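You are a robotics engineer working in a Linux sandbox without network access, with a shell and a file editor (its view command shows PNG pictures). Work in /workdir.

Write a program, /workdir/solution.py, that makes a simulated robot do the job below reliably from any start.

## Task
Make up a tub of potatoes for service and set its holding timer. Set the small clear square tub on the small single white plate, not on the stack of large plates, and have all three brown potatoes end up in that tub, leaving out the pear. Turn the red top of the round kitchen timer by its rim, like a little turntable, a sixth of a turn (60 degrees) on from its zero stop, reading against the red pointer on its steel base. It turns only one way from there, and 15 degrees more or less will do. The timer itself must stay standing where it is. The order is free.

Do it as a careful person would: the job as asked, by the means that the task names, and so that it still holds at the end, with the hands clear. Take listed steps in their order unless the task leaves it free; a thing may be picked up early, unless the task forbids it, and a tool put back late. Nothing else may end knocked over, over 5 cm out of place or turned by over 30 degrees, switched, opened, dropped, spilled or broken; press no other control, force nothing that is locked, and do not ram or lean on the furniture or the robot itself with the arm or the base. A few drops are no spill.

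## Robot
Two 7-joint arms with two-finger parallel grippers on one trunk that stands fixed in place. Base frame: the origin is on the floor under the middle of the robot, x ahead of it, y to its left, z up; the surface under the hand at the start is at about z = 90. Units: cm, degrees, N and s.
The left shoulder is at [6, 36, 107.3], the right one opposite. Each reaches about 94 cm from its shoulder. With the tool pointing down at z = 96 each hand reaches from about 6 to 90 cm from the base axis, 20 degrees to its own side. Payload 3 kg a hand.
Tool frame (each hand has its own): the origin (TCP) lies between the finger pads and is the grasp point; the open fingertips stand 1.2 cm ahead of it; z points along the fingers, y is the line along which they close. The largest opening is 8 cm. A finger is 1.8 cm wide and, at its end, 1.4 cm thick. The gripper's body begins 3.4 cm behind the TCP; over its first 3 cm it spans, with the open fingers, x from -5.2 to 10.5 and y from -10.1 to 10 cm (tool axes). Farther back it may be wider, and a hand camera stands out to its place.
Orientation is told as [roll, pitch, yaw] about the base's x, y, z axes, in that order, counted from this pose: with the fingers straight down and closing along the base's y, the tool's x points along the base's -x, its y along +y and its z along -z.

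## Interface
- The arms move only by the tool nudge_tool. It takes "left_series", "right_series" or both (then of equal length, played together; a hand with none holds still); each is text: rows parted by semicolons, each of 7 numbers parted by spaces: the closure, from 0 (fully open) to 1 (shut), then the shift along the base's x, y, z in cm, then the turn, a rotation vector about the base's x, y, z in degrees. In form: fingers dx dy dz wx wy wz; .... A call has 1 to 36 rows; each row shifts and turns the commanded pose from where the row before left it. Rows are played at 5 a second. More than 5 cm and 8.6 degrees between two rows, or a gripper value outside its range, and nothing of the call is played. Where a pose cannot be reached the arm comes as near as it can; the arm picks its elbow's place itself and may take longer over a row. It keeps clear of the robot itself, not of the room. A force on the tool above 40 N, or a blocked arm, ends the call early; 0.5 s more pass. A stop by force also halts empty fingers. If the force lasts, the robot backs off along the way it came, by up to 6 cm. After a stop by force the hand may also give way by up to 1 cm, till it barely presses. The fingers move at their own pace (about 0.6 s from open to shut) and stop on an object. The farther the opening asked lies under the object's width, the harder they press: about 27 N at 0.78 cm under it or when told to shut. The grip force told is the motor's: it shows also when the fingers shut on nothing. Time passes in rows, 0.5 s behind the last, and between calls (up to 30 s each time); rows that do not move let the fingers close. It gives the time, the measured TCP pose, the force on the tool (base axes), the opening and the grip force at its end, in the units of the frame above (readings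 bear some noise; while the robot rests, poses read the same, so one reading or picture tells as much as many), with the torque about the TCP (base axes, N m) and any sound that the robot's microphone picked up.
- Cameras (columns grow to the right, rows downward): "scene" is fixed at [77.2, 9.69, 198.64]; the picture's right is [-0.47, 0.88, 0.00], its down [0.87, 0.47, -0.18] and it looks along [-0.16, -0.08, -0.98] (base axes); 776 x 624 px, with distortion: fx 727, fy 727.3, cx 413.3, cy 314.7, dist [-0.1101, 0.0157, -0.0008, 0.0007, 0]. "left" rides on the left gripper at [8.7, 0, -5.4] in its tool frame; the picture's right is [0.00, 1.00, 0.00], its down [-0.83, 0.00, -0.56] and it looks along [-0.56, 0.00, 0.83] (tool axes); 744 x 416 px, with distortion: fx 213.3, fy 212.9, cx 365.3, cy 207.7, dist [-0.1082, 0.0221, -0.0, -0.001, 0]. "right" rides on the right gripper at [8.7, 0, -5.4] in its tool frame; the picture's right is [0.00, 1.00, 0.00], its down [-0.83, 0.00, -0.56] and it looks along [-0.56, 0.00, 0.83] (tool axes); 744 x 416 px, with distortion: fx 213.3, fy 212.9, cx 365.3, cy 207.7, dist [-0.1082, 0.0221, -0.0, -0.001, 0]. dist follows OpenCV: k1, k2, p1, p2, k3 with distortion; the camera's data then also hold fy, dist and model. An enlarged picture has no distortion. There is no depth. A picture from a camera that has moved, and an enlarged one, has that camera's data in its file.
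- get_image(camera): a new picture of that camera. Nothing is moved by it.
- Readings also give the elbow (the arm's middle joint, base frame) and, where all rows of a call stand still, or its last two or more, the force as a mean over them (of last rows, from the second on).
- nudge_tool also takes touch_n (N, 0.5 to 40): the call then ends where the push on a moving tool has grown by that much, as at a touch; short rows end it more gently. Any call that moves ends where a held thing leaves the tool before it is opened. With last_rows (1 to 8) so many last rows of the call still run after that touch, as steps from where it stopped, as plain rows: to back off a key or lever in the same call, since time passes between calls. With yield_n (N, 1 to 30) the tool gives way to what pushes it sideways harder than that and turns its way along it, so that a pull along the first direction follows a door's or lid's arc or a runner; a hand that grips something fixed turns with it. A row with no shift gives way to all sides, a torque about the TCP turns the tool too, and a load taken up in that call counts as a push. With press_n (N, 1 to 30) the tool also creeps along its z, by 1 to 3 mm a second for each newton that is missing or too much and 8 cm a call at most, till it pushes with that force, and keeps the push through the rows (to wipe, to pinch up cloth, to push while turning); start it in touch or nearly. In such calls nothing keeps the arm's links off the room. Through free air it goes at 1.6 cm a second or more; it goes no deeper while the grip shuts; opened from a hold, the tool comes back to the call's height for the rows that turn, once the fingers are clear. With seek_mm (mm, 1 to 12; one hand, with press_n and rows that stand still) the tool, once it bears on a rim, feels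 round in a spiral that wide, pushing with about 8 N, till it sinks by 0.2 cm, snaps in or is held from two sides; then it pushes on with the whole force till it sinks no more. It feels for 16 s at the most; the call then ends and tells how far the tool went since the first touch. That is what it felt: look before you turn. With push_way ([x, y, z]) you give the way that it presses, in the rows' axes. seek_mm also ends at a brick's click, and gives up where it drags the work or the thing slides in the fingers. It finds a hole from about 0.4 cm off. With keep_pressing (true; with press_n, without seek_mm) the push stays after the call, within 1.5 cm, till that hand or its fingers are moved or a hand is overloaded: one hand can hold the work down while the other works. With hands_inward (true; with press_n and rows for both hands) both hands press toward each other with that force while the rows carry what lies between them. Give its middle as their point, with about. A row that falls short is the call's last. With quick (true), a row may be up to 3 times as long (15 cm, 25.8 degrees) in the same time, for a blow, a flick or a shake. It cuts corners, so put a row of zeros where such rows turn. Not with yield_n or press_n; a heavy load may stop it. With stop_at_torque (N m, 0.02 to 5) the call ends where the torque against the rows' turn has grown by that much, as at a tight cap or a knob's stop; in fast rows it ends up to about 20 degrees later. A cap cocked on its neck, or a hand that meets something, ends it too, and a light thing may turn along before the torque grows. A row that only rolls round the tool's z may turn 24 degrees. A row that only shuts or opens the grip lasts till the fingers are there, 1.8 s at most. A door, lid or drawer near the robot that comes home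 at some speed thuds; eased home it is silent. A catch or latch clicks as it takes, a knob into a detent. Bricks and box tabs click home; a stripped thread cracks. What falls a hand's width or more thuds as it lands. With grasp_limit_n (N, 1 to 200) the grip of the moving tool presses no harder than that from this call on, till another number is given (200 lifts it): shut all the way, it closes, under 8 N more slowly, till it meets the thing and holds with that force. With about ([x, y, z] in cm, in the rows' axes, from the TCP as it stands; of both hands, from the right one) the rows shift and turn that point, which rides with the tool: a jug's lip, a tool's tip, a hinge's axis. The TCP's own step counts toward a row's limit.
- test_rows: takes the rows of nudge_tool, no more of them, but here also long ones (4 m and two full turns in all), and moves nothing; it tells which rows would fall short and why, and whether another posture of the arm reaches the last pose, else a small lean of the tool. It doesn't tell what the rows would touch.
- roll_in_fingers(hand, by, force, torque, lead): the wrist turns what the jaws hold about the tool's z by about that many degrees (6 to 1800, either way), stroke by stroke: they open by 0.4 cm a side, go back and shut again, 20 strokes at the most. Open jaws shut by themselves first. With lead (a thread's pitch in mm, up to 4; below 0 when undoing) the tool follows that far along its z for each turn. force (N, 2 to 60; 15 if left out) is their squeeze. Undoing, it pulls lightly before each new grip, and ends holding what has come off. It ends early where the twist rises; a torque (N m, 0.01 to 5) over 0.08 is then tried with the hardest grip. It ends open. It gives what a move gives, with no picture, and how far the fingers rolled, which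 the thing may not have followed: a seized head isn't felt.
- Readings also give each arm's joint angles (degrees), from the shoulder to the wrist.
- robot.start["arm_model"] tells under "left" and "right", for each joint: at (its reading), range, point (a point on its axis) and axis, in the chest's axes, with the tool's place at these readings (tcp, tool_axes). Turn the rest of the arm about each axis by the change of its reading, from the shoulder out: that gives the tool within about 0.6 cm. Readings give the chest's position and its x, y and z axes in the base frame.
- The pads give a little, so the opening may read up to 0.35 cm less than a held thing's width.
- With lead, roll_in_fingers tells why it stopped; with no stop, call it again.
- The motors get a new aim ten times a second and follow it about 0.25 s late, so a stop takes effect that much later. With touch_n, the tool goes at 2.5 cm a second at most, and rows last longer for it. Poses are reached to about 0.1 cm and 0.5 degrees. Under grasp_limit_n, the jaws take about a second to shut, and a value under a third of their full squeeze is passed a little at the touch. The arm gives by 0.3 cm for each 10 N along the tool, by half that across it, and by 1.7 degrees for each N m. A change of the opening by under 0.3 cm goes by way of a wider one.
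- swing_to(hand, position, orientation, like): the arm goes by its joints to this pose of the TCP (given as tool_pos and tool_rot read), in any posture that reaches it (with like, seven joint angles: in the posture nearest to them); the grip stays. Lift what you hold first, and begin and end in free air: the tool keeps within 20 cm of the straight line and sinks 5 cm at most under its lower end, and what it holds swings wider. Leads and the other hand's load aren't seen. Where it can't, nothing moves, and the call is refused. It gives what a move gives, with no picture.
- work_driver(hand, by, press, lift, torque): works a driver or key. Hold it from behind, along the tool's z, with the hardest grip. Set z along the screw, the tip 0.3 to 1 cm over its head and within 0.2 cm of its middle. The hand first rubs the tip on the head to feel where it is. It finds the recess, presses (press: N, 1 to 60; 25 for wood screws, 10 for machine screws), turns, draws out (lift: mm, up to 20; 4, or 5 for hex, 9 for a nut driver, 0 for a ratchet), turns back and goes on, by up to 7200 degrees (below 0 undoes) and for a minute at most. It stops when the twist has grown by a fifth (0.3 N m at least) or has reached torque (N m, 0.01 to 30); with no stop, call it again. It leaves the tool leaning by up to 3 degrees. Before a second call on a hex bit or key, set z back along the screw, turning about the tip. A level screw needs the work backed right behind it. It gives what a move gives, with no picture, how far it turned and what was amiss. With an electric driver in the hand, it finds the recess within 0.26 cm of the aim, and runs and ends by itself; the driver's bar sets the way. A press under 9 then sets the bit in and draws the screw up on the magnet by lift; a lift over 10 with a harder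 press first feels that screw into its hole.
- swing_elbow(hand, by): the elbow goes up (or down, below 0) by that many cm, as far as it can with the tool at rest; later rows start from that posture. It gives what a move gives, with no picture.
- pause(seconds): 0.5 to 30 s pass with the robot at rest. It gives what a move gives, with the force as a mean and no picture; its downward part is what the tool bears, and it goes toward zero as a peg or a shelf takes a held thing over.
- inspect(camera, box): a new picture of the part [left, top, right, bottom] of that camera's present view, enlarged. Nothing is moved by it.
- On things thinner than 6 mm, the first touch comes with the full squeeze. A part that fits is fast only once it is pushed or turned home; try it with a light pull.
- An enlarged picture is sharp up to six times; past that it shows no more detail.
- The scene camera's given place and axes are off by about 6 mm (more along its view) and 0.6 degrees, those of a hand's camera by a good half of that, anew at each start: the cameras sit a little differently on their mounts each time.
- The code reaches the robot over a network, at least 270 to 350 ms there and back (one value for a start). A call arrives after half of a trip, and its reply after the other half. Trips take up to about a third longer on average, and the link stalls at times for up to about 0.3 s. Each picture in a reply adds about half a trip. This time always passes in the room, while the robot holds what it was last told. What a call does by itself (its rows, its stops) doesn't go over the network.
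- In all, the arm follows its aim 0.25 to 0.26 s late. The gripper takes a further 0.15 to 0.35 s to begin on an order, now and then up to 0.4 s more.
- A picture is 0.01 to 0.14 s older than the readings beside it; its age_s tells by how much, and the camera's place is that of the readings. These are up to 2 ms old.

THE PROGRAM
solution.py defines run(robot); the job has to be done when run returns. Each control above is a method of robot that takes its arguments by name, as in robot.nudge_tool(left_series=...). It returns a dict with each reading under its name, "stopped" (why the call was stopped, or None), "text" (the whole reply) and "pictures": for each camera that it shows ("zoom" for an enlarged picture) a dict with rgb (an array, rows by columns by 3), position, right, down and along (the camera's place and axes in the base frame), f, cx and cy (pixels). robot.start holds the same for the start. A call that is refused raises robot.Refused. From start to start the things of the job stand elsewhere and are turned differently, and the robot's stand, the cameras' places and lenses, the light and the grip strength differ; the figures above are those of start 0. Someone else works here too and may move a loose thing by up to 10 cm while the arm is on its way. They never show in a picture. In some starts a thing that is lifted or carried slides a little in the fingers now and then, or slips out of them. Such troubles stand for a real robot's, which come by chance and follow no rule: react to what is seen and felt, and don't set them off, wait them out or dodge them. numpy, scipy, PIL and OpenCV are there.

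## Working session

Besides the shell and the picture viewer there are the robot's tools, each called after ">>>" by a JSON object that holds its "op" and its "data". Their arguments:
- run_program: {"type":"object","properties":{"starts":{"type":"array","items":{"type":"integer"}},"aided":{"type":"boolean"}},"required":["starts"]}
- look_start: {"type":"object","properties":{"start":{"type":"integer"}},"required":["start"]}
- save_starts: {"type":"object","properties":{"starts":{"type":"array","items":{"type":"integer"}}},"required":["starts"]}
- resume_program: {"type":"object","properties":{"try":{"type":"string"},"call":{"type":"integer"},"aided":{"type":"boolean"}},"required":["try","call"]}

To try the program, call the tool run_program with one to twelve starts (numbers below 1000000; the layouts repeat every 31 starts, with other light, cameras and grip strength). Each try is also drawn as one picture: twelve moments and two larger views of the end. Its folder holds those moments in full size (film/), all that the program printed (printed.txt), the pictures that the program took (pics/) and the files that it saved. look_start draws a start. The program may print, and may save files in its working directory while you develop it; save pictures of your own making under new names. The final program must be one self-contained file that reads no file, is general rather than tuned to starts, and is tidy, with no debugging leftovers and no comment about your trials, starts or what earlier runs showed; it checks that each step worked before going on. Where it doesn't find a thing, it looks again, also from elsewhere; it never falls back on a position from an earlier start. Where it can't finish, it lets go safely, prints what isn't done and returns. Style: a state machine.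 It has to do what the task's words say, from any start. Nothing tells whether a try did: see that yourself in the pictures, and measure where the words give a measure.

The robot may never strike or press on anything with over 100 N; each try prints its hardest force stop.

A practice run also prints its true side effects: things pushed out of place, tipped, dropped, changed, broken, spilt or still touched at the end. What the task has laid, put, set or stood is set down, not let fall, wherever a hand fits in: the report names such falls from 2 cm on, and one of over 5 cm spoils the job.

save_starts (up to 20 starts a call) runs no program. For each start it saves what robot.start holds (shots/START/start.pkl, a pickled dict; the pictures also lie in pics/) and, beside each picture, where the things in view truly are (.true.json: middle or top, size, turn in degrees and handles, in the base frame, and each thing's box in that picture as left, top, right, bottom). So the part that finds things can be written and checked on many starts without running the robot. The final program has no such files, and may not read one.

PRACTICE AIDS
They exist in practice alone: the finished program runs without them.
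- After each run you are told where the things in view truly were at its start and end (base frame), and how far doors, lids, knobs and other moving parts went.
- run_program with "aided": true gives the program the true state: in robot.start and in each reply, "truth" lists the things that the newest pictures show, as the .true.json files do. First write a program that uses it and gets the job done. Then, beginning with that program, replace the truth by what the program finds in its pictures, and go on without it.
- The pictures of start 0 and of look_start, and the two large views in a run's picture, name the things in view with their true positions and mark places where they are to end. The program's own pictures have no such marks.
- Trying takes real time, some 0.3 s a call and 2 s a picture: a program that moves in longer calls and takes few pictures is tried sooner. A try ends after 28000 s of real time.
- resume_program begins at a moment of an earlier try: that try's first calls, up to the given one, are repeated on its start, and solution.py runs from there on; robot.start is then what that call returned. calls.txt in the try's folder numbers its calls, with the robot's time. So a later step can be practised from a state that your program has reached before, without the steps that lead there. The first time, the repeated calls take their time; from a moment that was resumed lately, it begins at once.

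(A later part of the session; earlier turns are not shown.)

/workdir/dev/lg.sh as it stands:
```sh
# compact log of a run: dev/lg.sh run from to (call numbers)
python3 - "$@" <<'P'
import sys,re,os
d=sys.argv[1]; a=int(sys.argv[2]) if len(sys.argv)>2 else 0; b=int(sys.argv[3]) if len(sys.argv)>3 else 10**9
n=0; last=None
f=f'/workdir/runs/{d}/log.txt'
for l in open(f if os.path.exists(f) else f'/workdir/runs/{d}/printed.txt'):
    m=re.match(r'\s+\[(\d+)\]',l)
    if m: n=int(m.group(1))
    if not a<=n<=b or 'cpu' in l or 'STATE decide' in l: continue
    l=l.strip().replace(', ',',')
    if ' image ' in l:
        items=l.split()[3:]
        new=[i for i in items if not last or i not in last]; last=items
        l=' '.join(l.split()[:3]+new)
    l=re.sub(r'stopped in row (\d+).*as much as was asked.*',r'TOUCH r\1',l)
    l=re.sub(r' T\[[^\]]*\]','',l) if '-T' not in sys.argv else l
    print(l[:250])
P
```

```bash
cd /workdir; bash dev/ev.sh 014 | cut -c1-260 | uniq | head -90
```

```text
== 014_start3201 timer 0.0 60.0 heaps 1:48 2:99 3:113
   [45] load_potato TEXT ['heard: thud']
   [46] load_potato Setback: CHAOS drop in load_potato at [ 67.8  -0.9 108.4]
   [86] relay_potato Setback: CHAOS drop in relay_potato at [75.5 22.7 95.9]
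   [189] swing
   [190] decide All done.
== 014_start3202 timer 0.5 59.8 heaps 1:45 2:87 3:106
   [45] load_potato TEXT ['heard: thud']
   [46] load_potato Setback: CHAOS drop in load_potato at [ 67.5  -7.6 108.4]
   [193] decide All done.
== 014_start3203 timer -0.5 60.5 heaps 1:47 2:94 3:106
   [11] grasp_tub Setback: the hand met something on its way down
   [59] load_potato TEXT ['heard: thud']
   [60] load_potato Setback: CHAOS drop in load_potato at [ 70.  -10.  108.4]
   [113] load_potato TEXT ['heard: thud']
   [114] load_potato Setback: CHAOS drop in load_potato at [ 63.3  -6.6 108.4]
   [198] decide All done.
== 014_start3204 timer 0.2 63.5 heaps 1:45 2:97 3:111
   [46] load_potato Setback: CHAOS drop in load_potato at [ 65.9 -15.2 108.4]
   [82] load_potato Setback: CHAOS drop in load_potato at [ 65.8 -16.5 107.5]
   [210] decide All done.
== 014_start3205 timer -0.2 61.8 heaps 1:49 2:88
   [33] relay_potato Setback: CHAOS drop in relay_potato at [ 70.1  21.8 100.9]
   [64] load_potato Setback: CHAOS drop in load_potato at [ 62.8 -14.5 108.4]
   [112] push_potato TEXT ['stops so far: 1, the hardest at 50 N']
   [112] push_potato Setback: the left arm did not get through: stopped in row 23 (left hand): the force on the tool passed its limit at 50 N (the readings are from after the stop); the comma
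   [113] recover TEXT ['stops so far: 1, the hardest at 50 N']
   [114] survey TEXT ['stops so far: 1, the hardest at 50 N']
   [115] survey TEXT ['stops so far: 1, the hardest at 50 N']
   [118] push_potato TEXT ['stops so far: 1, the hardest at 50 N']
   [119] push_potato TEXT ['stops so far: 2, the hardest at 53 N']
   [119] push_potato Setback: the left arm did not get through: stopped in row 23 (left hand): the force on the tool passed its limit at 53 N (the readings are from after the stop); the comma
   [120] recover TEXT ['stops so far: 2, the hardest at 53 N']
   [121] survey TEXT ['stops so far: 2, the hardest at 53 N']
   [122] survey TEXT ['stops so far: 2, the hardest at 53 N']
   [125] push_potato TEXT ['stops so far: 2, the hardest at 53 N']
   [126] push_potato TEXT ['stops so far: 3, the hardest at 55 N']
   [126] push_potato Setback: the left arm did not get through: stopped in row 23 (left hand): the force on the tool passed its limit at 55 N (the readings are from after the stop); the comma
   [127] recover TEXT ['stops so far: 3, the hardest at 55 N']
   [128] survey TEXT ['stops so far: 3, the hardest at 55 N']
   [129] survey TEXT ['stops so far: 3, the hardest at 55 N']
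   [132] push_potato TEXT ['stops so far: 3, the hardest at 55 N']
   [133] push_potato TEXT ['stops so far: 4, the hardest at 55 N']
   [133] push_potato Setback: the left arm did not get through: stopped in row 23 (left hand): the force on the tool passed its limit at 52 N (the readings are from after the stop); the comma
   [134] recover TEXT ['stops so far: 4, the hardest at 55 N']
   [135] survey TEXT ['stops so far: 4, the hardest at 55 N']
   [136] survey TEXT ['stops so far: 4, the hardest at 55 N']
   [139] push_potato TEXT ['stops so far: 4, the hardest at 55 N']
   [140] push_potato TEXT ['stops so far: 5, the hardest at 55 N']
   [140] push_potato Setback: the left arm did not get through: stopped in row 23 (left hand): the force on the tool passed its limit at 53 N (the readings are from after the stop); the comma
   [141] recover TEXT ['stops so far: 5, the hardest at 55 N']
   [142] survey TEXT ['stops so far: 5, the hardest at 55 N']
   [143] survey TEXT ['stops so far: 5, the hardest at 55 N']
   [146] push_potato TEXT ['stops so far: 5, the hardest at 55 N']
   [147] push_potato TEXT ['stops so far: 6, the hardest at 55 N']
   [147] push_potato Setback: the left arm did not get through: stopped in row 23 (left hand): the force on the tool passed its limit at 50 N (the readings are from after the stop); the comma
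   [148] recover TEXT ['stops so far: 6, the hardest at 55 N']
   [149] survey TEXT ['stops so far: 6, the hardest at 55 N']
   [150] survey TEXT ['stops so far: 6, the hardest at 55 N']
   [153] push_potato TEXT ['stops so far: 6, the hardest at 55 N']
   [154] push_potato TEXT ['stops so far: 7, the hardest at 55 N']
   [154] push_potato Setback: the left arm did not get through: stopped in row 23 (left hand): the force on the tool passed its limit at 53 N (the readings are from after the stop); the comma
   [155] recover TEXT ['stops so far: 7, the hardest at 55 N']
   [156] survey TEXT ['stops so far: 7, the hardest at 55 N']
   [157] survey TEXT ['stops so far: 7, the hardest at 55 N']
   [160] push_potato TEXT ['stops so far: 7, the hardest at 55 N']
   [161] push_potato TEXT ['stops so far: 8, the hardest at 55 N']
   [161] push_potato Setback: the left arm did not get through: stopped in row 23 (left hand): the force on the tool passed its limit at 55 N (the readings are from after the stop); the comma
   [162] recover TEXT ['stops so far: 8, the hardest at 55 N']
   [163] survey TEXT ['stops so far: 8, the hardest at 55 N']
   [164] survey TEXT ['stops so far: 8, the hardest at 55 N']
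   [167] push_potato TEXT ['stops so far: 8, the hardest at 55 N']
   [168] push_potato TEXT ['stops so far: 9, the hardest at 55 N']
   [168] push_potato Setback: the left arm did not get through: stopped in row 23 (left hand): the force on the tool passed its limit at 54 N (the readings are from after the stop); the comma
   [169] recover TEXT ['stops so far: 9, the hardest at 55 N']
   [170] survey TEXT ['stops so far: 9, the hardest at 55 N']
   [171] survey TEXT ['stops so far: 9, the hardest at 55 N']
   [174] push_potato TEXT ['stops so far: 9, the hardest at 55 N']
   [175] push_potato TEXT ['stops so far: 10, the hardest at 55 N']
   [175] push_potato Setback: the left arm did not get through: stopped in row 23 (left hand): the force on the tool passed its limit at 53 N (the readings are from after the stop); the comma
   [176] recover TEXT ['stops so far: 10, the hardest at 55 N']
   [177] survey TEXT ['stops so far: 10, the hardest at 55 N']
   [178] survey TEXT ['stops so far: 10, the hardest at 55 N']
   [181] push_potato TEXT ['stops so far: 10, the hardest at 55 N']
   [182] push_potato TEXT ['stops so far: 11, the hardest at 55 N']
   [182] push_potato Setback: the left arm did not get through: stopped in row 23 (left hand): the force on the tool passed its limit at 55 N (the readings are from after the stop); the comma
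   [183] recover TEXT ['stops so far: 11, the hardest at 55 N']
   [184] survey TEXT ['stops so far: 11, the hardest at 55 N']
   [185] survey TEXT ['stops so far: 11, the hardest at 55 N']
   [188] push_potato TEXT ['stops so far: 11, the hardest at 55 N']
```

```bash
cd /workdir; bash dev/lg.sh 014_start3208 0 110
```

```text
STATE begin | loaded 0 heap 0 |
STATE survey | loaded 0 heap 0 |
[1] t3.2 r [57.09,-20.0,119.91] [0.0,0.0,0.0] F[-0.3,-0.1,0.1] w8.01 q15,-5,2
[2] t5.3 l [56.85,21.94,120.05] [0.1,0.0,-0.1] F[0.4,0.6,-0.1] w8.01 q4,-6,11
[3] image left tub[67.5,-3.1,95.0]y-85.0t0 plate[69.0,-26.0,91.0]y180.0t0 potato[75.4,13.9,92.6]y-92.0t0 potato[62.3,25.1,92.6]y168.0t0 potato[76.3,29.3,92.6]y18.0t0 dial[62.7,15.0,94.8]y0.0t timer[62.7,15.0,91.7]y178.0t0 pear[65.0,37.0,94.9]y180.0t0
[4] image right
STATE grasp_tub | loaded 0 heap 0 | plate(69.1,-26.1,0,q0.80) tub(67.4,-3.1,-83,q0.86) timer(62.5,15.0,113,q0.94) potato(62.1,25.1,158,q0.97) potato(74.9,13.7,85,q0.98) potato(75.8,29.0,-164,q0.96) pear(64.5,36.6,-139,q0.69)
[5] t12.2 l [53.92,39.98,117.97] [-0.1,0.0,0.0] F[-0.8,-0.4,0.5] w8.01 q-4,-15,-1
[6] t15.0 r [71.15,-3.24,109.12] [-0.1,0.0,0.0] F[0.2,0.2,0.2] w8.01 q23,35,6
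[7] image right
[8] t17.5 r [71.15,-3.25,109.12] [0.0,0.0,0.0] F[-0.3,-0.9,0.1] w5.98 q23,35,6
[9] t19.2 r [68.16,-11.11,106.92] [5.1,0.1,5.1] F[0.2,-0.2,-0.4] w5.98 q14,21,7
[10] t24.4 r [68.22,-10.28,97.88] [5.0,0.1,5.1] F[-0.3,-0.6,-0.6] w5.98 q15,26,7 {'touch_n': 4.0}
[11] t26.4 r [68.23,-10.31,97.89] [4.5,0.1,5.1] F[0.7,-0.8,-0.4] w0.32 q16,26,7 {'grasp_limit_n': 200}
STATE place_tub | loaded 0 heap 0 | plate(69.1,-26.1,0,q0.80) tub(67.5,-3.1,-85,q0.76) timer(62.5,15.0,113,q0.94) potato(62.1,25.1,158,q0.97) potato(74.9,13.7,85,q0.98) potato(75.8,29.0,-164,q0.96) pear(64.5,36.6,-139,q0.69)
[12] t31.5 r [69.16,-33.26,101.46] [5.1,0.1,0.1] F[-0.5,0.5,-4.2] w0.3 q1,17,0
[13] image right tub[69.0,-26.1,98.6]y-90.0t1
[14] t34.4 r [69.21,-33.32,99.05] [5.0,0.2,0.2] F[1.0,-0.6,-2.1] w0.3 q1,19,1 {'touch_n': 3.0} TOUCH r8
[15] t36.0 r [69.25,-33.31,99.09] [5.2,0.1,0.2] F[0.2,-0.2,0.1] w6.01 q1,19,1
[16] t37.8 r [69.17,-33.65,103.99] [5.1,0.1,0.2] F[-0.2,0.9,-0.3] w6.01 q0,16,0
[17] t39.2 r [69.08,-33.72,108.0] [5.1,0.2,0.2] F[0.4,0.6,-1.0] w6.01 q0,14,0
[18] t40.5 r [69.09,-33.72,108.0] [5.1,0.2,0.2] F[-0.2,-0.3,0.3] w7.99 q0,14,0
STATE check_tub | loaded 0 heap 0 | plate(69.1,-26.1,0,q0.80) tub(69.1,-26.1,-90,q1.00) timer(62.5,15.0,113,q0.94) potato(62.1,25.1,158,q0.97) potato(74.9,13.7,85,q0.98) potato(75.8,29.0,-164,q0.96) pear(64.5,36.6,-139,q0.69)
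[19] t42.3 r [73.9,-25.99,108.1] [0.0,14.6,-0.2] F[0.3,0.6,-0.3] w7.99 q7,39,2
[20] image right tub[69.0,-26.0,96.2]y-90.0t0 plate[68.9,-26.1,91.0]y-179.0t0
STATE survey | loaded 0 heap 0 | plate(69.1,-26.1,0,q0.80) tub(69.0,-25.8,-90,q0.77)
[21] t46.2 r [57.1,-20.01,120.01] [0.0,-0.2,-0.1] F[-0.3,0.0,0.2] w7.99 q12,-5,6
[22] t48.6 l [56.79,21.9,120.01] [0.1,0.0,0.0] F[0.4,0.3,0.1] w8.01 q4,-7,11
[23] image left
[24] image right
STATE grasp_potato | loaded 0 heap 0 | plate(69.1,-26.1,0,q0.80) tub(69.0,-25.8,-90,q0.77) timer(62.5,15.0,127,q0.97) potato(62.1,25.1,159,q0.97) potato(74.9,13.7,86,q0.99) potato(75.8,29.0,-165,q0.96) pear(64.5,36.6,-139,q0.68)
[25] t57.1 r [53.97,-40.16,118.01] [0.0,-0.1,-0.1] F[-0.2,0.3,0.7] w7.99 q3,-15,-7
[26] t62.5 l [76.1,13.56,102.23] [7.9,-0.1,86.2] F[0.0,0.3,-0.7] w8.01 q14,46,5
[27] image left
[28] t70.0 l [75.45,13.41,93.43] [7.9,10.0,79.5] F[-0.1,0.0,0.5] w8.01 q10,46,9 {'touch_n': 4.0}
[29] t72.3 l [75.45,13.4,93.41] [7.8,10.0,79.5] F[0.2,-0.3,-0.9] w6.48 q10,46,9 {'grasp_limit_n': 200}
STATE relay_potato | loaded 0 heap 0 | plate(69.1,-26.1,0,q0.80) tub(69.0,-25.8,-90,q0.77) timer(62.8,14.8,149,q0.91) potato(75.5,13.4,79,q0.96) potato(76.4,28.1,-136,q0.80) potato(62.1,25.1,159,q0.97) pear(64.5,36.6,-139,q0.68)
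[30] t78.2 l [68.95,5.48,95.79] [7.9,10.1,0.2] F[0.3,1.0,-0.9] w6.46 q13,44,20
[31] t80.5 l [68.96,5.55,93.41] [7.9,10.1,0.2] F[0.4,1.0,-0.8] w6.46 q13,45,19 {'touch_n': 2.5} TOUCH r7
[32] t81.9 l [68.96,5.55,93.41] [7.9,10.1,0.2] F[-0.3,0.3,-0.2] w7.95 q13,45,19
[33] t83.5 l [69.88,4.7,99.12] [7.9,10.1,-0.2] F[0.3,0.5,-0.7] w7.95 q15,45,19
STATE survey | loaded 0 heap 0 | plate(69.1,-26.1,0,q0.80) tub(69.0,-25.8,-90,q0.77)
[34] t85.0 l [69.44,5.08,108.0] [7.9,10.0,-0.3] F[0.0,0.2,0.8] w7.95 q17,44,19
[35] t87.8 l [56.91,22.08,119.9] [0.0,-0.1,-0.3] F[-0.1,0.3,-0.6] w7.95 q-2,-7,16
[36] t90.2 r [56.95,-20.03,120.05] [-0.1,-0.1,-0.1] F[0.1,-0.8,0.6] w7.99 q11,-5,6
[37] image left potato[69.4,5.8,92.6]y-173.0t0
[38] image right
STATE grasp_potato | loaded 0 heap 0 | plate(69.1,-26.1,0,q0.80) tub(69.0,-25.8,-90,q0.77) timer(62.5,14.9,119,q0.96) potato(62.2,25.0,159,q0.98) potato(75.8,29.0,-164,q0.97) potato(69.0,5.8,-177,q0.96) pear(64.5,36.6,-139,q0.69)
[39] t99.1 l [53.99,40.03,118.02] [0.0,-0.1,-0.3] F[-0.3,-0.3,0.6] w7.95 q-9,-14,4
[40] t102.8 r [68.98,5.68,102.38] [0.1,-0.1,3.2] F[0.2,-0.7,0.1] w7.99 q26,43,12
[41] image right
[42] t108.9 r [69.11,5.57,93.33] [0.1,-0.1,-1.1] F[0.8,0.4,-0.6] w7.99 q27,47,10 {'touch_n': 4.0}
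[43] t111.2 r [69.09,5.59,93.35] [0.1,-0.1,-1.1] F[0.2,0.5,-1.4] w6.57 q27,47,10 {'grasp_limit_n': 200}
STATE load_potato | loaded 0 heap 0 | plate(69.1,-26.1,0,q0.80) tub(69.0,-25.8,-90,q0.77) timer(62.6,14.9,73,q0.98) potato(69.1,5.7,179,q0.99) potato(62.2,25.0,159,q0.98) potato(75.8,29.0,-164,q0.97) pear(64.5,36.6,-139,q0.69)
[44] t116.2 r [69.12,-26.11,107.57] [0.0,0.0,-41.1] F[-1.4,-0.8,-1.5] w6.45 q10,16,-1
[45] image right potato[69.6,-26.3,106.6]y145.0t5
[46] t118.7 r [68.45,-26.75,106.04] [0.1,0.0,-41.0] F[0.8,-0.6,-0.4] w6.45 q10,15,-1
[47] t123.4 r [67.69,-27.54,97.82] [0.0,0.0,-41.0] F[-0.5,0.0,-0.8] w6.45 q9,18,-1 {'touch_n': 2.5}
[48] t125.0 r [67.7,-27.52,97.88] [0.0,0.0,-41.0] F[0.7,-0.4,-0.4] w7.18 q9,18,-1
[49] t126.8 r [67.76,-27.45,108.08] [0.0,0.0,-41.0] F[0.0,0.1,-0.1] w7.18 q9,13,-1
[50] t128.2 r [67.76,-27.45,108.06] [0.0,0.0,-41.0] F[0.9,0.0,-0.2] w7.96 q9,13,-1
STATE check_tub | loaded 0 heap 0 | plate(69.1,-26.1,0,q0.80) tub(69.0,-25.8,-90,q0.77) timer(62.6,14.9,73,q0.98) potato(69.1,5.7,179,q0.99) potato(62.2,25.0,159,q0.98) potato(75.8,29.0,-164,q0.97) pear(64.5,36.6,-139,q0.69)
[51] t130.6 r [74.17,-25.76,108.08] [-0.2,14.8,-0.1] F[0.1,0.0,1.2] w7.96 q6,40,4
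[52] image right tub[68.8,-26.2,96.2]y-89.0t0 potato[68.2,-28.0,94.2]y135.0t0
STATE survey | loaded 1 heap 49 | plate(69.1,-26.1,0,q0.80) tub(68.8,-26.0,-89,q0.78)
[53] t134.6 r [57.12,-20.1,120.01] [0.0,-0.4,-0.1] F[-0.3,-0.3,0.9] w7.96 q10,-5,7
[54] t137.0 l [56.84,22.02,119.93] [0.2,-0.1,-0.3] F[-0.4,0.2,-0.1] w7.95 q-1,-7,15
[55] image left
[56] image right
STATE grasp_potato | loaded 1 heap 49 | plate(69.1,-26.1,0,q0.80) tub(68.8,-26.0,-89,q0.78) timer(62.5,15.0,143,q0.96) potato(62.1,25.1,159,q0.98) potato(75.8,29.0,-165,q0.95) pear(64.5,36.6,-139,q0.69)
[57] t146.2 r [54.03,-40.01,118.08] [0.1,-0.4,0.0] F[0.3,-0.2,-0.4] w7.96 q1,-15,-5
[58] t149.3 l [75.75,29.09,102.26] [0.3,-0.1,15.0] F[0.6,-0.1,-0.5] w7.95 q-4,30,12
[59] image left
[60] t156.5 l [76.17,29.14,93.18] [0.3,-0.1,15.5] F[0.7,-0.1,0.1] w7.95 q-3,36,11 {'touch_n': 4.0}
[61] t158.6 l [76.18,29.17,93.27] [0.3,-0.1,15.6] F[0.5,-0.5,-0.6] w6.23 q-3,36,11 {'grasp_limit_n': 200}
STATE relay_potato | loaded 1 heap 49 | plate(69.1,-26.1,0,q0.80) tub(68.8,-26.0,-89,q0.78) timer(62.5,15.0,143,q0.96) potato(76.1,29.1,-164,q0.97) potato(62.1,25.1,159,q0.98) pear(64.5,36.6,-139,q0.69)
[62] t163.8 l [69.0,5.57,98.85] [0.0,0.1,-0.3] F[1.1,0.5,-1.6] w6.13 q12,32,17
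[63] t167.3 l [68.92,5.66,93.34] [0.0,0.1,-0.3] F[0.6,-0.3,-0.7] w6.13 q11,36,18 {'touch_n': 2.5} TOUCH r13
[64] t169.0 l [68.97,5.68,93.33] [0.0,0.1,-0.3] F[-0.2,-0.2,0.3] w8.01 q11,36,18
[65] t170.8 l [68.95,5.46,99.34] [0.0,0.1,-0.3] F[-0.4,-0.9,0.2] w8.01 q11,32,19
STATE survey | loaded 1 heap 49 | plate(69.1,-26.1,0,q0.80) tub(68.8,-26.0,-89,q0.78)
[66] t172.3 l [68.87,5.43,108.02] [0.0,0.1,-0.3] F[-0.4,-0.1,0.0] w8.01 q11,29,19
[67] t174.9 l [57.22,22.0,119.98] [0.0,-0.2,0.1] F[0.3,0.0,-0.3] w8.01 q-0,-6,15
[68] t177.3 r [56.98,-19.97,120.11] [-0.1,-0.3,0.0] F[0.2,0.1,0.7] w7.96 q10,-5,8
[69] image left potato[69.3,5.4,92.6]y-5.0t0
[70] image right
STATE grasp_potato | loaded 1 heap 49 | plate(69.1,-26.1,0,q0.80) tub(68.8,-26.0,-89,q0.78) timer(62.4,15.0,143,q0.97) potato(62.1,25.1,159,q0.97) potato(68.9,5.4,175,q0.97) pear(64.5,36.6,-138,q0.70)
[71] t185.9 l [53.99,39.9,117.91] [0.0,-0.1,0.1] F[0.2,-1.0,0.4] w8.01 q-8,-15,3
[72] t189.7 r [69.02,5.39,102.46] [0.0,-0.2,-5.4] F[0.4,1.2,0.4] w7.96 q26,43,12
[73] image right
[74] t195.8 r [69.25,5.32,93.55] [-0.1,-0.1,-7.5] F[-0.1,0.2,-0.7] w7.96 q26,47,11 {'touch_n': 4.0}
[75] t197.8 r [69.2,5.37,93.69] [0.1,-0.2,-7.5] F[-0.4,-0.3,3.1] w6.24 q26,46,11 {'grasp_limit_n': 200}
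STATE load_potato | loaded 1 heap 49 | plate(69.1,-26.1,0,q0.80) tub(68.8,-26.0,-89,q0.78) timer(62.6,14.9,73,q0.97) potato(69.2,5.4,172,q0.98) potato(62.1,25.1,159,q0.97) pear(64.5,36.6,-138,q0.70)
[76] t200.8 r [69.28,1.09,107.8] [0.1,-0.4,-12.0] F[0.3,-1.0,0.5] w0.08 q24,36,10  stopped in row 11 (right hand): the held thing left the tool; the commanded pose is now the measured one
TEXT ['heard: thud']
Setback: the right arm did not get through: stopped in row 11 (right hand): the held thing left the tool; the commanded pose is now the measured one
STATE recover | loaded 1 heap 49 | plate(69.1,-26.1,0,q0.80) tub(68.8,-26.0,-89,q0.78) timer(62.6,14.9,73,q0.97) potato(69.2,5.4,172,q0.98) potato(62.1,25.1,159,q0.97) pear(64.5,36.6,-138,q0.70)
[77] t201.9 r [69.13,1.29,107.77] [0.1,-0.4,-11.9] F[-0.6,-0.1,0.3] w0.0 q24,36,10
[78] t203.7 r [69.13,1.29,107.76] [0.1,-0.4,-11.9] F[0.6,0.4,-0.6] w6.04 q24,36,10
[79] t205.1 r [69.13,1.29,107.76] [0.1,-0.4,-11.9] F[0.4,0.4,0.1] w7.99 q24,36,10
STATE survey | loaded 1 heap 49 | plate(69.1,-26.1,0,q0.80) tub(68.8,-26.0,-89,q0.78)
[80] t208.1 r [56.81,-19.88,120.03] [0.0,0.0,0.1] F[0.1,-0.6,-0.8] w7.99 q10,-6,7
[81] t210.5 l [56.9,21.84,119.8] [0.1,-0.1,0.2] F[0.0,0.0,0.5] w8.01 q0,-6,14
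[82] image left potato[67.2,0.5,92.6]y-29.0t0
[83] image right
STATE check_tub | loaded 1 heap 49 | plate(69.1,-26.1,0,q0.80) tub(68.8,-26.0,-89,q0.78) timer(62.4,15.0,127,q0.96) potato(62.1,25.1,159,q0.97) potato(66.9,0.5,148,q0.98) pear(64.5,36.6,-138,q0.68)
[84] t217.1 l [53.92,39.97,117.75] [0.0,-0.1,0.1] F[0.1,0.1,-0.5] w8.01 q-7,-15,2
[85] t219.7 r [73.42,-25.81,108.08] [0.2,14.8,0.0] F[0.4,0.4,0.5] w7.99 q6,37,3
[86] image right
STATE survey | loaded 1 heap 50 | plate(69.1,-26.1,0,q0.80) tub(68.8,-26.0,-88,q0.79)
[87] t223.8 r [56.92,-19.85,119.98] [0.1,0.0,0.1] F[0.2,0.8,-0.6] w7.99 q11,-5,7
[88] t226.2 l [57.03,21.92,119.94] [0.1,-0.1,0.2] F[0.3,0.1,-1.1] w8.01 q1,-6,14
[89] image left
[90] image right
STATE grasp_potato | loaded 1 heap 50 | plate(69.1,-26.1,0,q0.80) tub(68.8,-26.0,-88,q0.79) timer(62.4,15.0,125,q0.96) potato(62.1,25.1,158,q0.97) potato(66.9,0.5,148,q0.98) pear(64.5,36.6,-138,q0.69)
[91] t234.6 l [53.82,40.01,117.74] [0.0,-0.1,0.1] F[-0.7,1.2,0.2] w8.01 q-7,-15,2
[92] t237.9 r [66.73,0.67,102.41] [0.1,0.1,-31.6] F[0.5,-0.2,0.1] w7.99 q23,32,10
[93] image right
[94] t244.1 r [66.94,0.64,93.37] [0.0,0.2,-32.5] F[0.7,-0.3,-0.2] w7.99 q24,37,9 {'touch_n': 4.0}
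[95] t246.2 r [66.94,0.75,93.48] [0.3,0.1,-32.4] F[-0.9,0.0,2.6] w6.19 q24,37,9 {'grasp_limit_n': 200}
STATE load_potato | loaded 1 heap 50 | plate(69.1,-26.1,0,q0.80) tub(68.8,-26.0,-88,q0.79) timer(62.4,15.0,125,q0.96) potato(67.0,0.5,147,q0.99) potato(62.1,25.1,158,q0.97) pear(64.5,36.6,-138,q0.69)
[96] t250.8 r [68.73,-25.85,107.51] [-0.1,-0.2,-39.2] F[0.0,0.6,-2.1] w6.19 q8,15,2
[97] image right potato[69.1,-26.1,106.7]y-38.0t5
[98] t253.2 r [69.39,-25.01,105.97] [0.0,-0.2,-39.2] F[-0.5,-0.3,-0.8] w6.19 q8,17,2
[99] t258.1 r [70.06,-24.12,98.35] [0.0,-0.1,-39.2] F[0.9,-0.5,-1.2] w6.18 q9,22,2 {'touch_n': 2.5} TOUCH r20
[100] t259.7 r [69.98,-24.15,98.38] [0.0,-0.2,-39.2] F[0.8,1.0,0.2] w6.91 q9,22,2
[101] t261.5 r [70.07,-24.2,107.92] [-0.1,-0.1,-39.2] F[-0.4,0.1,-0.6] w6.91 q9,18,2
[102] t263.1 r [70.07,-24.18,107.91] [-0.1,-0.1,-39.2] F[0.0,0.1,-0.4] w7.97 q9,18,2
STATE check_tub | loaded 1 heap 50 | plate(69.1,-26.1,0,q0.80) tub(68.8,-26.0,-88,q0.79) timer(62.4,15.0,125,q0.96) potato(67.0,0.5,147,q0.99) potato(62.1,25.1,158,q0.97) pear(64.5,36.6,-138,q0.69)
[103] t265.2 r [73.77,-26.14,107.96] [0.0,15.2,0.3] F[0.5,0.4,-0.3] w7.97 q4,39,6
[104] image right tub[69.0,-26.0,96.2]y-88.0t1 plate[69.0,-26.1,91.0]y-179.0t0 potato[67.6,-28.6,94.2]y151.0t7 potato[70.4,-23.3,94.3]y-36.0t14
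STATE survey | loaded 2 heap 98 | plate(69.1,-26.1,0,q0.80) tub(69.0,-25.9,-89,q0.77)
[105] t269.1 r [57.03,-20.03,119.86] [0.0,0.2,-0.2] F[0.3,-0.8,0.7] w7.97 q7,-5,10
[106] t271.5 l [56.81,21.96,119.89] [0.1,-0.1,0.2] F[-0.1,-0.4,-0.1] w8.01 q2,-7,13
[107] image left
[108] image right
STATE grasp_potato | loaded 2 heap 98 | plate(69.1,-26.1,0,q0.80) tub(69.0,-25.9,-89,q0.77) timer(62.4,14.9,142,q0.97) potato(62.1,25.0,157,q0.98) pear(64.4,36.6,-138,q0.68)
[109] t279.7 r [53.97,-40.12,117.92] [0.2,0.1,0.0] F[-0.4,-0.2,-0.4] w7.97 q-2,-14,-3
[110] t282.5 l [61.89,25.0,102.08] [0.2,0.0,-38.6] F[0.1,0.0,-0.1] w8.01 q1,7,11
```

```bash
cd /workdir; bash dev/lg.sh 014_start3208 110 150
```

```text
[110] t282.5 l [61.89,25.0,102.08] [0.2,0.0,-38.6] F[0.1,0.0,-0.1] w8.01 q1,7,11
[111] image left tub[69.0,-26.0,96.2]y-88.0t1 plate[69.0,-26.1,91.0]y-179.0t0 potato[67.6,-28.6,94.2]y151.0t7 potato[62.3,25.1,92.6]y168.0t0 potato[70.4,-23.3,94.3]y-36.0t14 dial[62.7,15.0,94.8]y0.0t timer[62.7,15.0,91.7]y178.0t0 pear[65.0,37.0,94.9]
[112] t290.5 l [63.14,24.83,93.44] [0.1,0.0,-32.8] F[-0.1,0.6,-0.3] w8.01 q2,16,10 {'touch_n': 4.0}
[113] t292.6 l [63.18,24.86,93.75] [0.4,-0.2,-32.7] F[0.2,0.7,5.1] w6.1 q2,16,10 {'grasp_limit_n': 200}
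STATE relay_potato | loaded 2 heap 98 | plate(69.1,-26.1,0,q0.80) tub(69.0,-25.9,-89,q0.77) timer(62.4,14.9,142,q0.97) potato(62.2,25.2,163,q0.98) pear(64.4,36.6,-138,q0.68)
[114] t295.2 l [63.08,24.9,96.86] [0.1,-0.2,-32.8] F[0.1,-0.4,0.0] w0.0 q1,13,10  stopped in row 4 (left hand): the held thing left the tool; the commanded pose is now the measured one
Setback: the left arm did not get through: stopped in row 4 (left hand): the held thing left the tool; the commanded pose is now the measured one
STATE recover | loaded 2 heap 98 | plate(69.1,-26.1,0,q0.80) tub(69.0,-25.9,-89,q0.77) timer(62.4,14.9,142,q0.97) potato(62.2,25.2,163,q0.98) pear(64.4,36.6,-138,q0.68)
[115] t296.4 l [63.06,24.89,96.76] [0.0,-0.1,-32.8] F[-0.1,0.5,-1.1] w0.0 q2,13,10
[116] t298.2 l [63.06,24.89,96.76] [0.0,-0.1,-32.8] F[0.3,-0.2,-0.2] w7.98 q2,13,10
[117] t299.9 l [63.05,24.94,107.97] [0.0,-0.1,-32.8] F[0.3,0.2,-1.4] w7.98 q1,5,10
STATE survey | loaded 2 heap 98 | plate(69.1,-26.1,0,q0.80) tub(69.0,-25.9,-89,q0.77)
[118] t301.9 l [56.94,22.07,119.96] [0.0,-0.1,0.3] F[-0.2,-0.5,-0.2] w7.98 q3,-6,12
[119] t304.3 r [56.97,-20.07,120.03] [0.0,0.2,0.0] F[0.2,0.3,0.0] w7.97 q7,-5,10
[120] image left potato[62.1,23.9,92.6]y159.0t0
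[121] image right
STATE grasp_potato | loaded 2 heap 98 | plate(69.1,-26.1,0,q0.80) tub(69.0,-25.9,-89,q0.77) timer(62.6,15.0,116,q0.95) potato(62.0,23.9,148,q0.97) pear(64.5,36.6,-139,q0.70)
[122] t310.9 r [53.99,-40.06,117.74] [0.2,0.1,0.0] F[-0.2,-0.1,-0.1] w7.97 q-2,-14,-3
[123] t313.7 l [61.89,23.85,102.22] [0.0,0.3,-39.4] F[-0.7,0.7,0.2] w7.98 q3,7,10
[124] image left
[125] t321.0 l [62.93,23.41,93.29] [-0.2,0.0,-29.6] F[-0.1,0.5,0.4] w7.98 q4,16,9 {'touch_n': 4.0}
[126] t323.1 l [62.93,23.41,93.31] [-0.2,0.0,-29.5] F[-0.6,0.6,3.3] w6.28 q4,16,9 {'grasp_limit_n': 200}
STATE relay_potato | loaded 2 heap 98 | plate(69.1,-26.1,0,q0.80) tub(69.0,-25.9,-89,q0.77) potato(62.0,24.0,150,q0.99) pear(64.5,36.6,-139,q0.70)
[127] t326.7 l [64.5,11.41,95.76] [-0.2,-0.1,-0.1] F[-0.8,0.3,-1.6] w6.29 q15,22,8
[128] t328.4 l [64.51,11.51,94.61] [0.0,0.0,0.1] F[-0.3,-0.6,-2.2] w6.29 q15,23,8 {'touch_n': 2.5} TOUCH r5
[129] t329.8 l [64.52,11.51,94.73] [-0.1,0.0,0.1] F[-0.5,0.4,0.9] w8.0 q15,23,8
[130] t331.6 l [64.53,11.54,100.78] [-0.1,0.0,0.1] F[-1.3,0.1,-1.0] w8.0 q15,18,8
STATE survey | loaded 2 heap 98 | plate(69.1,-26.1,0,q0.80) tub(69.0,-25.9,-89,q0.77)
[131] t333.2 l [64.59,11.44,108.07] [-0.1,0.0,0.1] F[0.5,-0.4,0.3] w8.0 q15,15,9
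[132] t335.4 l [56.95,21.86,120.02] [-0.1,-0.1,0.1] F[-0.3,0.4,-0.8] w8.0 q10,-6,5
[133] t337.8 r [57.09,-19.81,119.9] [0.0,0.1,0.0] F[0.6,-0.1,0.7] w7.97 q7,-5,10
[134] image left potato[63.5,11.4,92.6]y-172.0t0 dial[65.9,3.0,94.8]y1.0t timer[65.9,3.0,91.7]y170.0t0
[135] image right
STATE grasp_potato | loaded 2 heap 98 | plate(69.1,-26.1,0,q0.80) tub(69.0,-25.9,-89,q0.77) timer(65.7,2.9,121,q0.98) potato(63.4,11.3,-173,q0.93) pear(64.4,36.6,-139,q0.69)
[136] t346.3 r [54.02,-39.99,117.62] [0.2,0.1,0.0] F[0.0,-0.8,-1.1] w7.97 q-2,-14,-3
[137] t349.1 l [60.84,11.34,102.73] [-0.1,-10.0,-9.0] F[-0.4,0.5,0.0] w8.0 q15,7,10
[138] image left
[139] t351.4 l [60.7,11.35,108.05] [-0.1,-10.0,-9.0] F[0.8,0.0,0.1] w8.0 q15,4,10
[140] t354.6 l [54.08,40.04,118.04] [-0.2,0.2,-0.1] F[0.5,-0.4,0.1] w8.0 q1,-14,-5
[141] t359.8 r [62.52,11.25,101.96] [0.2,0.1,-6.4] F[-0.6,-0.1,-0.1] w7.97 q28,39,17
[142] image right
[143] t365.9 r [62.53,11.36,93.01] [0.2,0.2,-6.4] F[-1.6,0.7,0.4] w7.97 q29,43,16 {'touch_n': 4.0}
[144] t368.0 r [62.54,11.36,93.1] [0.4,0.1,-6.3] F[0.6,0.3,0.7] w6.05 q29,43,16 {'grasp_limit_n': 200}
STATE load_potato | loaded 2 heap 98 | plate(69.1,-26.1,0,q0.80) tub(69.0,-25.9,-89,q0.77) timer(65.7,2.9,121,q0.98) potato(63.4,11.4,-179,q0.97) pear(64.4,36.6,-139,q0.69)
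[145] t373.6 r [69.01,-25.92,107.29] [0.1,-0.1,-39.7] F[1.0,-0.7,-2.6] w5.92 q6,16,3
[146] image right potato[70.1,-26.9,106.6]y145.0t6
[147] t375.9 r [69.07,-25.98,105.83] [0.1,0.0,-39.6] F[-0.1,-0.8,-1.5] w5.92 q6,16,3
[148] t379.9 r [69.11,-25.84,99.8] [0.1,0.0,-39.6] F[0.2,-0.1,-1.3] w5.92 q6,20,3 {'touch_n': 2.5} TOUCH r16
[149] t381.5 r [69.11,-25.84,99.8] [0.1,0.0,-39.7] F[-0.2,0.2,0.1] w6.6 q6,20,3
[150] t383.0 r [69.08,-25.8,108.0] [0.1,0.0,-39.7] F[0.7,-0.3,0.6] w6.6 q6,16,3
```

```bash
cd /workdir; bash dev/lg.sh 014_start3205 106 120; echo; bash dev/lg.sh 014_start3207 95 300 | grep -v "stops so far" | grep -E "STATE (grasp|push|relay|load)|Setback|stopped|TOUCH|fell" | cut -c1-250 | head -60
```

```text
[106] image right tub[63.8,-21.4,96.2]y-180.0t1 plate[64.0,-21.0,91.0]y-180.0t0 potato[63.9,-23.2,93.9]y-17.0t164 potato[60.6,-22.2,98.5]y135.0t38 potato[68.8,-9.5,92.8]y169.0t140 dial[61.9,11.3,94.8]y0.0t pear[60.0,42.0,94.9]y180.0t0 timer[61.9,11.3
STATE survey | loaded 2 heap 88 | plate(63.8,-21.1,0,q0.91) tub(63.6,-21.9,-1,q0.74)
[107] t299.8 r [57.0,-20.07,119.94] [-0.1,0.2,-0.1] F[0.5,0.6,-0.1] w8.0 q10,-5,7
[108] t302.2 l [56.99,21.93,120.0] [0.0,0.3,-0.1] F[0.4,-0.1,0.4] w7.99 q9,-6,6
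[109] image left
[110] image right
STATE grasp_potato | loaded 2 heap 88 | plate(63.8,-21.1,0,q0.91) tub(63.6,-21.9,-1,q0.74) timer(61.7,11.3,108,q0.94) potato(68.8,-9.8,162,q0.93) pear(59.6,41.6,56,q0.61)
STATE push_potato | loaded 2 heap 88 | plate(63.8,-21.1,0,q0.91) tub(63.6,-21.9,-1,q0.74) timer(61.7,11.3,108,q0.94) potato(68.8,-9.8,162,q0.93) pear(59.6,41.6,56,q0.61)
[111] t319.2 r [53.9,-39.93,117.89] [0.0,0.3,-0.1] F[0.2,0.7,0.1] w8.0 q1,-14,-5
[112] t324.7 l [75.45,-7.26,105.23] [20.3,-29.3,-122.7] F[-0.8,1.1,3.5] w7.99 q9,47,28  stopped in row 23 (left hand): the force on the tool passed its limit at 50 N (the readings are from after the stop); the commanded pose is now the measured one
TEXT ['stops so far: 1,the hardest at 50 N']
Setback: the left arm did not get through: stopped in row 23 (left hand): the force on the tool passed its limit at 50 N (the readings are from after the stop); the commanded pose is now the measured one
STATE recover | loaded 2 heap 88 | plate(63.8,-21.1,0,q0.91) tub(63.6,-21.9,-1,q0.74) timer(61.7,11.3,108,q0.94) potato(68.8,-9.8,162,q0.93) pear(59.6,41.6,56,q0.61)
[113] t325.9 l [75.27,-7.31,107.93] [19.4,-29.4,-122.3] F[0.2,-0.9,-0.6] w7.99 q10,46,28
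TEXT ['stops so far: 1,the hardest at 50 N']
STATE survey | loaded 2 heap 88 | plate(63.8,-21.1,0,q0.91) tub(63.6,-21.9,-1,q0.74)
[114] t330.5 l [56.93,21.99,119.91] [-1.0,0.1,0.5] F[-0.4,-0.4,-0.7] w7.99 q10,-6,5
TEXT ['stops so far: 1,the hardest at 50 N']
[115] t332.9 r [56.85,-19.89,120.01] [-0.2,0.3,-0.1] F[0.2,-0.1,0.2] w8.0 q10,-5,8
TEXT ['stops so far: 1,the hardest at 50 N']
[116] image left
[117] image right
STATE grasp_potato | loaded 2 heap 88 | plate(63.8,-21.1,0,q0.91) tub(63.6,-21.9,-1,q0.74) timer(61.7,11.3,106,q0.95) potato(68.7,-9.8,162,q0.93) pear(59.6,41.6,56,q0.63)
STATE push_potato | loaded 2 heap 88 | plate(63.8,-21.1,0,q0.91) tub(63.6,-21.9,-1,q0.74) timer(61.7,11.3,106,q0.95) potato(68.7,-9.8,162,q0.93) pear(59.6,41.6,56,q0.63)
[118] t351.3 r [53.93,-39.96,117.88] [0.0,0.3,-0.1] F[0.3,-0.4,-0.6] w8.0 q1,-14,-5
TEXT ['stops so far: 1,the hardest at 50 N']
[119] t356.8 l [75.42,-7.24,105.34] [18.7,-29.9,-122.0] F[-0.4,-0.4,3.2] w7.98 q10,48,28  stopped in row 23 (left hand): the force on the tool passed its limit at 53 N (the readings are from after the stop); the commanded pose is now the measured one
TEXT ['stops so far: 2,the hardest at 53 N']
Setback: the left arm did not get through: stopped in row 23 (left hand): the force on the tool passed its limit at 53 N (the readings are from after the stop); the commanded pose is now the measured one
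STATE recover | loaded 2 heap 88 | plate(63.8,-21.1,0,q0.91) tub(63.6,-21.9,-1,q0.74) timer(61.7,11.3,106,q0.95) potato(68.7,-9.8,162,q0.93) pear(59.6,41.6,56,q0.63)
[120] t357.8 l [75.43,-7.21,107.83] [17.5,-30.0,-121.4] F[0.3,-0.2,-0.9] w7.99 q11,48,28
TEXT ['stops so far: 2,the hardest at 53 N']
STATE survey | loaded 2 heap 88 | plate(63.8,-21.1,0,q0.91) tub(63.6,-21.9,-1,q0.74)

STATE grasp_potato | loaded 0 heap 0 | plate(68.9,-21.2,0,q0.78) tub(69.1,-20.9,-89,q0.82) timer(59.8,17.7,146,q0.96) potato(66.7,-3.3,144,q0.93) potato(76.5,32.1,-171,q0.91) potato(81.7,-8.6,117,q0.89) pear(64.7,42.0,48,q0.55)
STATE load_potato | loaded 0 heap 0 | plate(68.9,-21.2,0,q0.78) tub(69.1,-20.9,-89,q0.82) timer(59.8,17.7,146,q0.96) potato(66.8,-3.2,157,q0.96) potato(81.7,-8.6,117,q0.89) potato(76.5,32.1,-171,q0.91) pear(64.7,42.0,48,q0.55)
STATE grasp_potato | loaded 1 heap 48 | plate(68.9,-21.2,0,q0.78) tub(69.0,-20.9,-89,q0.84) timer(59.9,17.7,170,q0.97) potato(76.5,32.1,-171,q0.91) potato(81.6,-8.6,117,q0.90) pear(64.7,42.0,47,q0.55)
STATE relay_potato | loaded 1 heap 48 | plate(68.9,-21.2,0,q0.78) tub(69.0,-20.9,-89,q0.84) timer(59.9,17.7,170,q0.97) potato(76.8,32.1,-174,q0.94) potato(81.6,-8.6,117,q0.90) pear(64.7,42.0,47,q0.55)
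[121] t300.8 l [65.95,8.38,93.31] [0.3,0.0,-14.7] F[1.2,-0.6,-0.7] w6.29 q21,28,5 {'touch_n': 2.5} TOUCH r7
STATE grasp_potato | loaded 1 heap 48 | plate(68.9,-21.2,0,q0.78) tub(69.0,-20.9,-89,q0.84) timer(59.8,17.7,151,q0.96) potato(65.9,8.6,164,q0.96) potato(81.6,-8.6,117,q0.89) pear(64.7,42.0,48,q0.55)
STATE load_potato | loaded 1 heap 48 | plate(68.9,-21.2,0,q0.78) tub(69.0,-20.9,-89,q0.84) timer(60.0,17.6,115,q0.96) potato(66.1,8.5,166,q0.96) potato(81.6,-8.6,117,q0.89) pear(64.7,42.0,48,q0.55)
[137] t343.0 r [69.78,-19.22,98.87] [-0.1,0.3,-40.3] F[0.4,0.0,-1.0] w6.25 q10,24,5 {'touch_n': 2.5} TOUCH r19
STATE grasp_potato | loaded 2 heap 97 | plate(68.9,-21.2,0,q0.78) tub(69.0,-20.8,-89,q0.76) timer(59.9,17.8,126,q0.95) potato(81.6,-8.5,119,q0.89) pear(64.7,42.0,48,q0.56)
[148] t368.9 l [79.25,-3.46,105.34] [14.2,-30.5,-80.5] F[-3.6,0.8,2.5] w7.93 q14,42,18  stopped in row 17 (left hand): the force on the tool passed its limit at 48 N (the readings are from after the stop); the commanded pose is now the measured one
Setback: the left arm did not get through: stopped in row 17 (left hand): the force on the tool passed its limit at 48 N (the readings are from after the stop); the commanded pose is now the measured one
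STATE grasp_potato | loaded 2 heap 97 | plate(68.9,-21.2,0,q0.78) tub(69.0,-20.8,-89,q0.76) timer(59.8,17.7,116,q0.96) potato(81.7,-8.6,117,q0.89) pear(64.7,41.9,48,q0.57)
[155] t387.8 r [79.13,-6.9,105.74] [8.5,-9.5,-78.9] F[-0.4,-0.8,0.9] w7.97 q23,46,3  stopped in row 19 (right hand): the force on the tool passed its limit at 40 N (the readings are from after the stop); the commanded pose is now the measured one
Setback: the right arm did not get through: stopped in row 19 (right hand): the force on the tool passed its limit at 40 N (the readings are from after the stop); the commanded pose is now the measured one
STATE grasp_potato | loaded 2 heap 97 | plate(68.9,-21.2,0,q0.78) tub(69.0,-20.8,-89,q0.76) timer(59.9,17.7,163,q0.96) potato(81.6,-8.5,117,q0.90) pear(64.7,41.9,48,q0.57)
[162] t406.4 r [79.01,-6.54,105.73] [8.2,-9.9,-79.1] F[-0.9,0.0,0.8] w7.96 q23,47,2  stopped in row 19 (right hand): the force on the tool passed its limit at 40 N (the readings are from after the stop); the commanded pose is now the measured one
Setback: the right arm did not get through: stopped in row 19 (right hand): the force on the tool passed its limit at 40 N (the readings are from after the stop); the commanded pose is now the measured one
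STATE grasp_potato | loaded 2 heap 97 | plate(68.9,-21.2,0,q0.78) tub(69.0,-20.8,-89,q0.76) timer(59.8,17.7,125,q0.96) potato(81.6,-8.6,117,q0.90) pear(64.7,41.9,47,q0.56)
Setback: the right arm did not get through: it fell short
Setback: the right arm did not get through: it fell short
STATE grasp_potato | loaded 2 heap 97 | plate(68.9,-21.2,0,q0.78) tub(69.0,-20.8,-89,q0.76) timer(59.9,17.8,134,q0.97) potato(81.7,-8.5,118,q0.90) pear(64.7,42.0,48,q0.56)
[179] t451.1 r [80.0,-6.85,100.72] [7.8,-10.1,-79.3] F[-0.8,-0.9,1.1] w7.95 q24,50,0 {'touch_n': 4.0} TOUCH r5
Setback: the hand met something on its way down
STATE grasp_potato | loaded 2 heap 97 | plate(68.9,-21.2,0,q0.78) tub(69.0,-20.8,-89,q0.76) timer(59.9,17.7,138,q0.97) potato(81.7,-8.6,118,q0.89) pear(64.7,41.9,47,q0.57)
STATE grasp_potato | loaded 2 heap 97 | plate(68.9,-21.2,0,q0.78) tub(69.0,-20.8,-89,q0.76) timer(59.9,17.7,138,q0.97) potato(81.8,-8.9,127,q0.95) pear(64.7,41.9,47,q0.57)
STATE push_potato | loaded 2 heap 97 | plate(68.9,-21.2,0,q0.78) tub(69.0,-20.8,-89,q0.76) timer(59.9,17.7,138,q0.97) potato(81.8,-8.9,127,q0.95) pear(64.7,41.9,47,q0.57)
Setback: no hand can get at a potato
STATE grasp_potato | loaded 2 heap 97 | plate(68.9,-21.2,0,q0.78) tub(69.0,-20.8,-89,q0.76) timer(59.8,17.7,157,q0.97) potato(81.6,-8.6,119,q0.89) pear(64.7,42.0,47,q0.57)
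[215] t573.7 r [79.52,-6.34,99.29] [15.2,-20.0,-80.9] F[0.6,0.9,0.0] w7.95 q22,46,8 {'touch_n': 4.0} TOUCH r9
Setback: the hand met something on its way down
STATE grasp_potato | loaded 2 heap 97 | plate(68.9,-21.2,0,q0.78) tub(69.0,-20.8,-89,q0.76) timer(59.8,17.7,151,q0.97) potato(81.7,-8.6,118,q0.88) pear(64.7,42.0,48,q0.57)
STATE grasp_potato | loaded 2 heap 97 | plate(68.9,-21.2,0,q0.78) tub(69.0,-20.8,-89,q0.76) timer(59.8,17.7,151,q0.97) potato(81.7,-8.8,127,q0.95) pear(64.7,42.0,48,q0.57)
STATE push_potato | loaded 2 heap 97 | plate(68.9,-21.2,0,q0.78) tub(69.0,-20.8,-89,q0.76) timer(59.8,17.7,151,q0.97) potato(81.7,-8.8,127,q0.95) pear(64.7,42.0,48,q0.57)
Setback: no hand can get at a potato
STATE grasp_potato | loaded 2 heap 97 | plate(68.9,-21.2,0,q0.78) tub(69.0,-20.8,-89,q0.76) timer(59.9,17.7,111,q0.95) potato(81.6,-8.5,117,q0.89) pear(64.7,41.9,47,q0.58)
STATE grasp_potato | loaded 2 heap 97 | plate(68.9,-21.2,0,q0.78) tub(69.0,-20.8,-89,q0.76) timer(59.9,17.7,111,q0.95) potato(81.8,-8.8,127,q0.96) pear(64.7,41.9,47,q0.58)
STATE push_potato | loaded 2 heap 97 | plate(68.9,-21.2,0,q0.78) tub(69.0,-20.8,-89,q0.76) timer(59.9,17.7,111,q0.95) potato(81.8,-8.8,127,q0.96) pear(64.7,41.9,47,q0.58)
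Setback: no hand can get at a potato
STATE grasp_potato | loaded 2 heap 97 | plate(68.9,-21.2,0,q0.78) tub(69.0,-20.8,-89,q0.76) timer(59.8,17.7,139,q0.97) potato(81.6,-8.6,119,q0.89) pear(64.7,42.0,47,q0.58)
```

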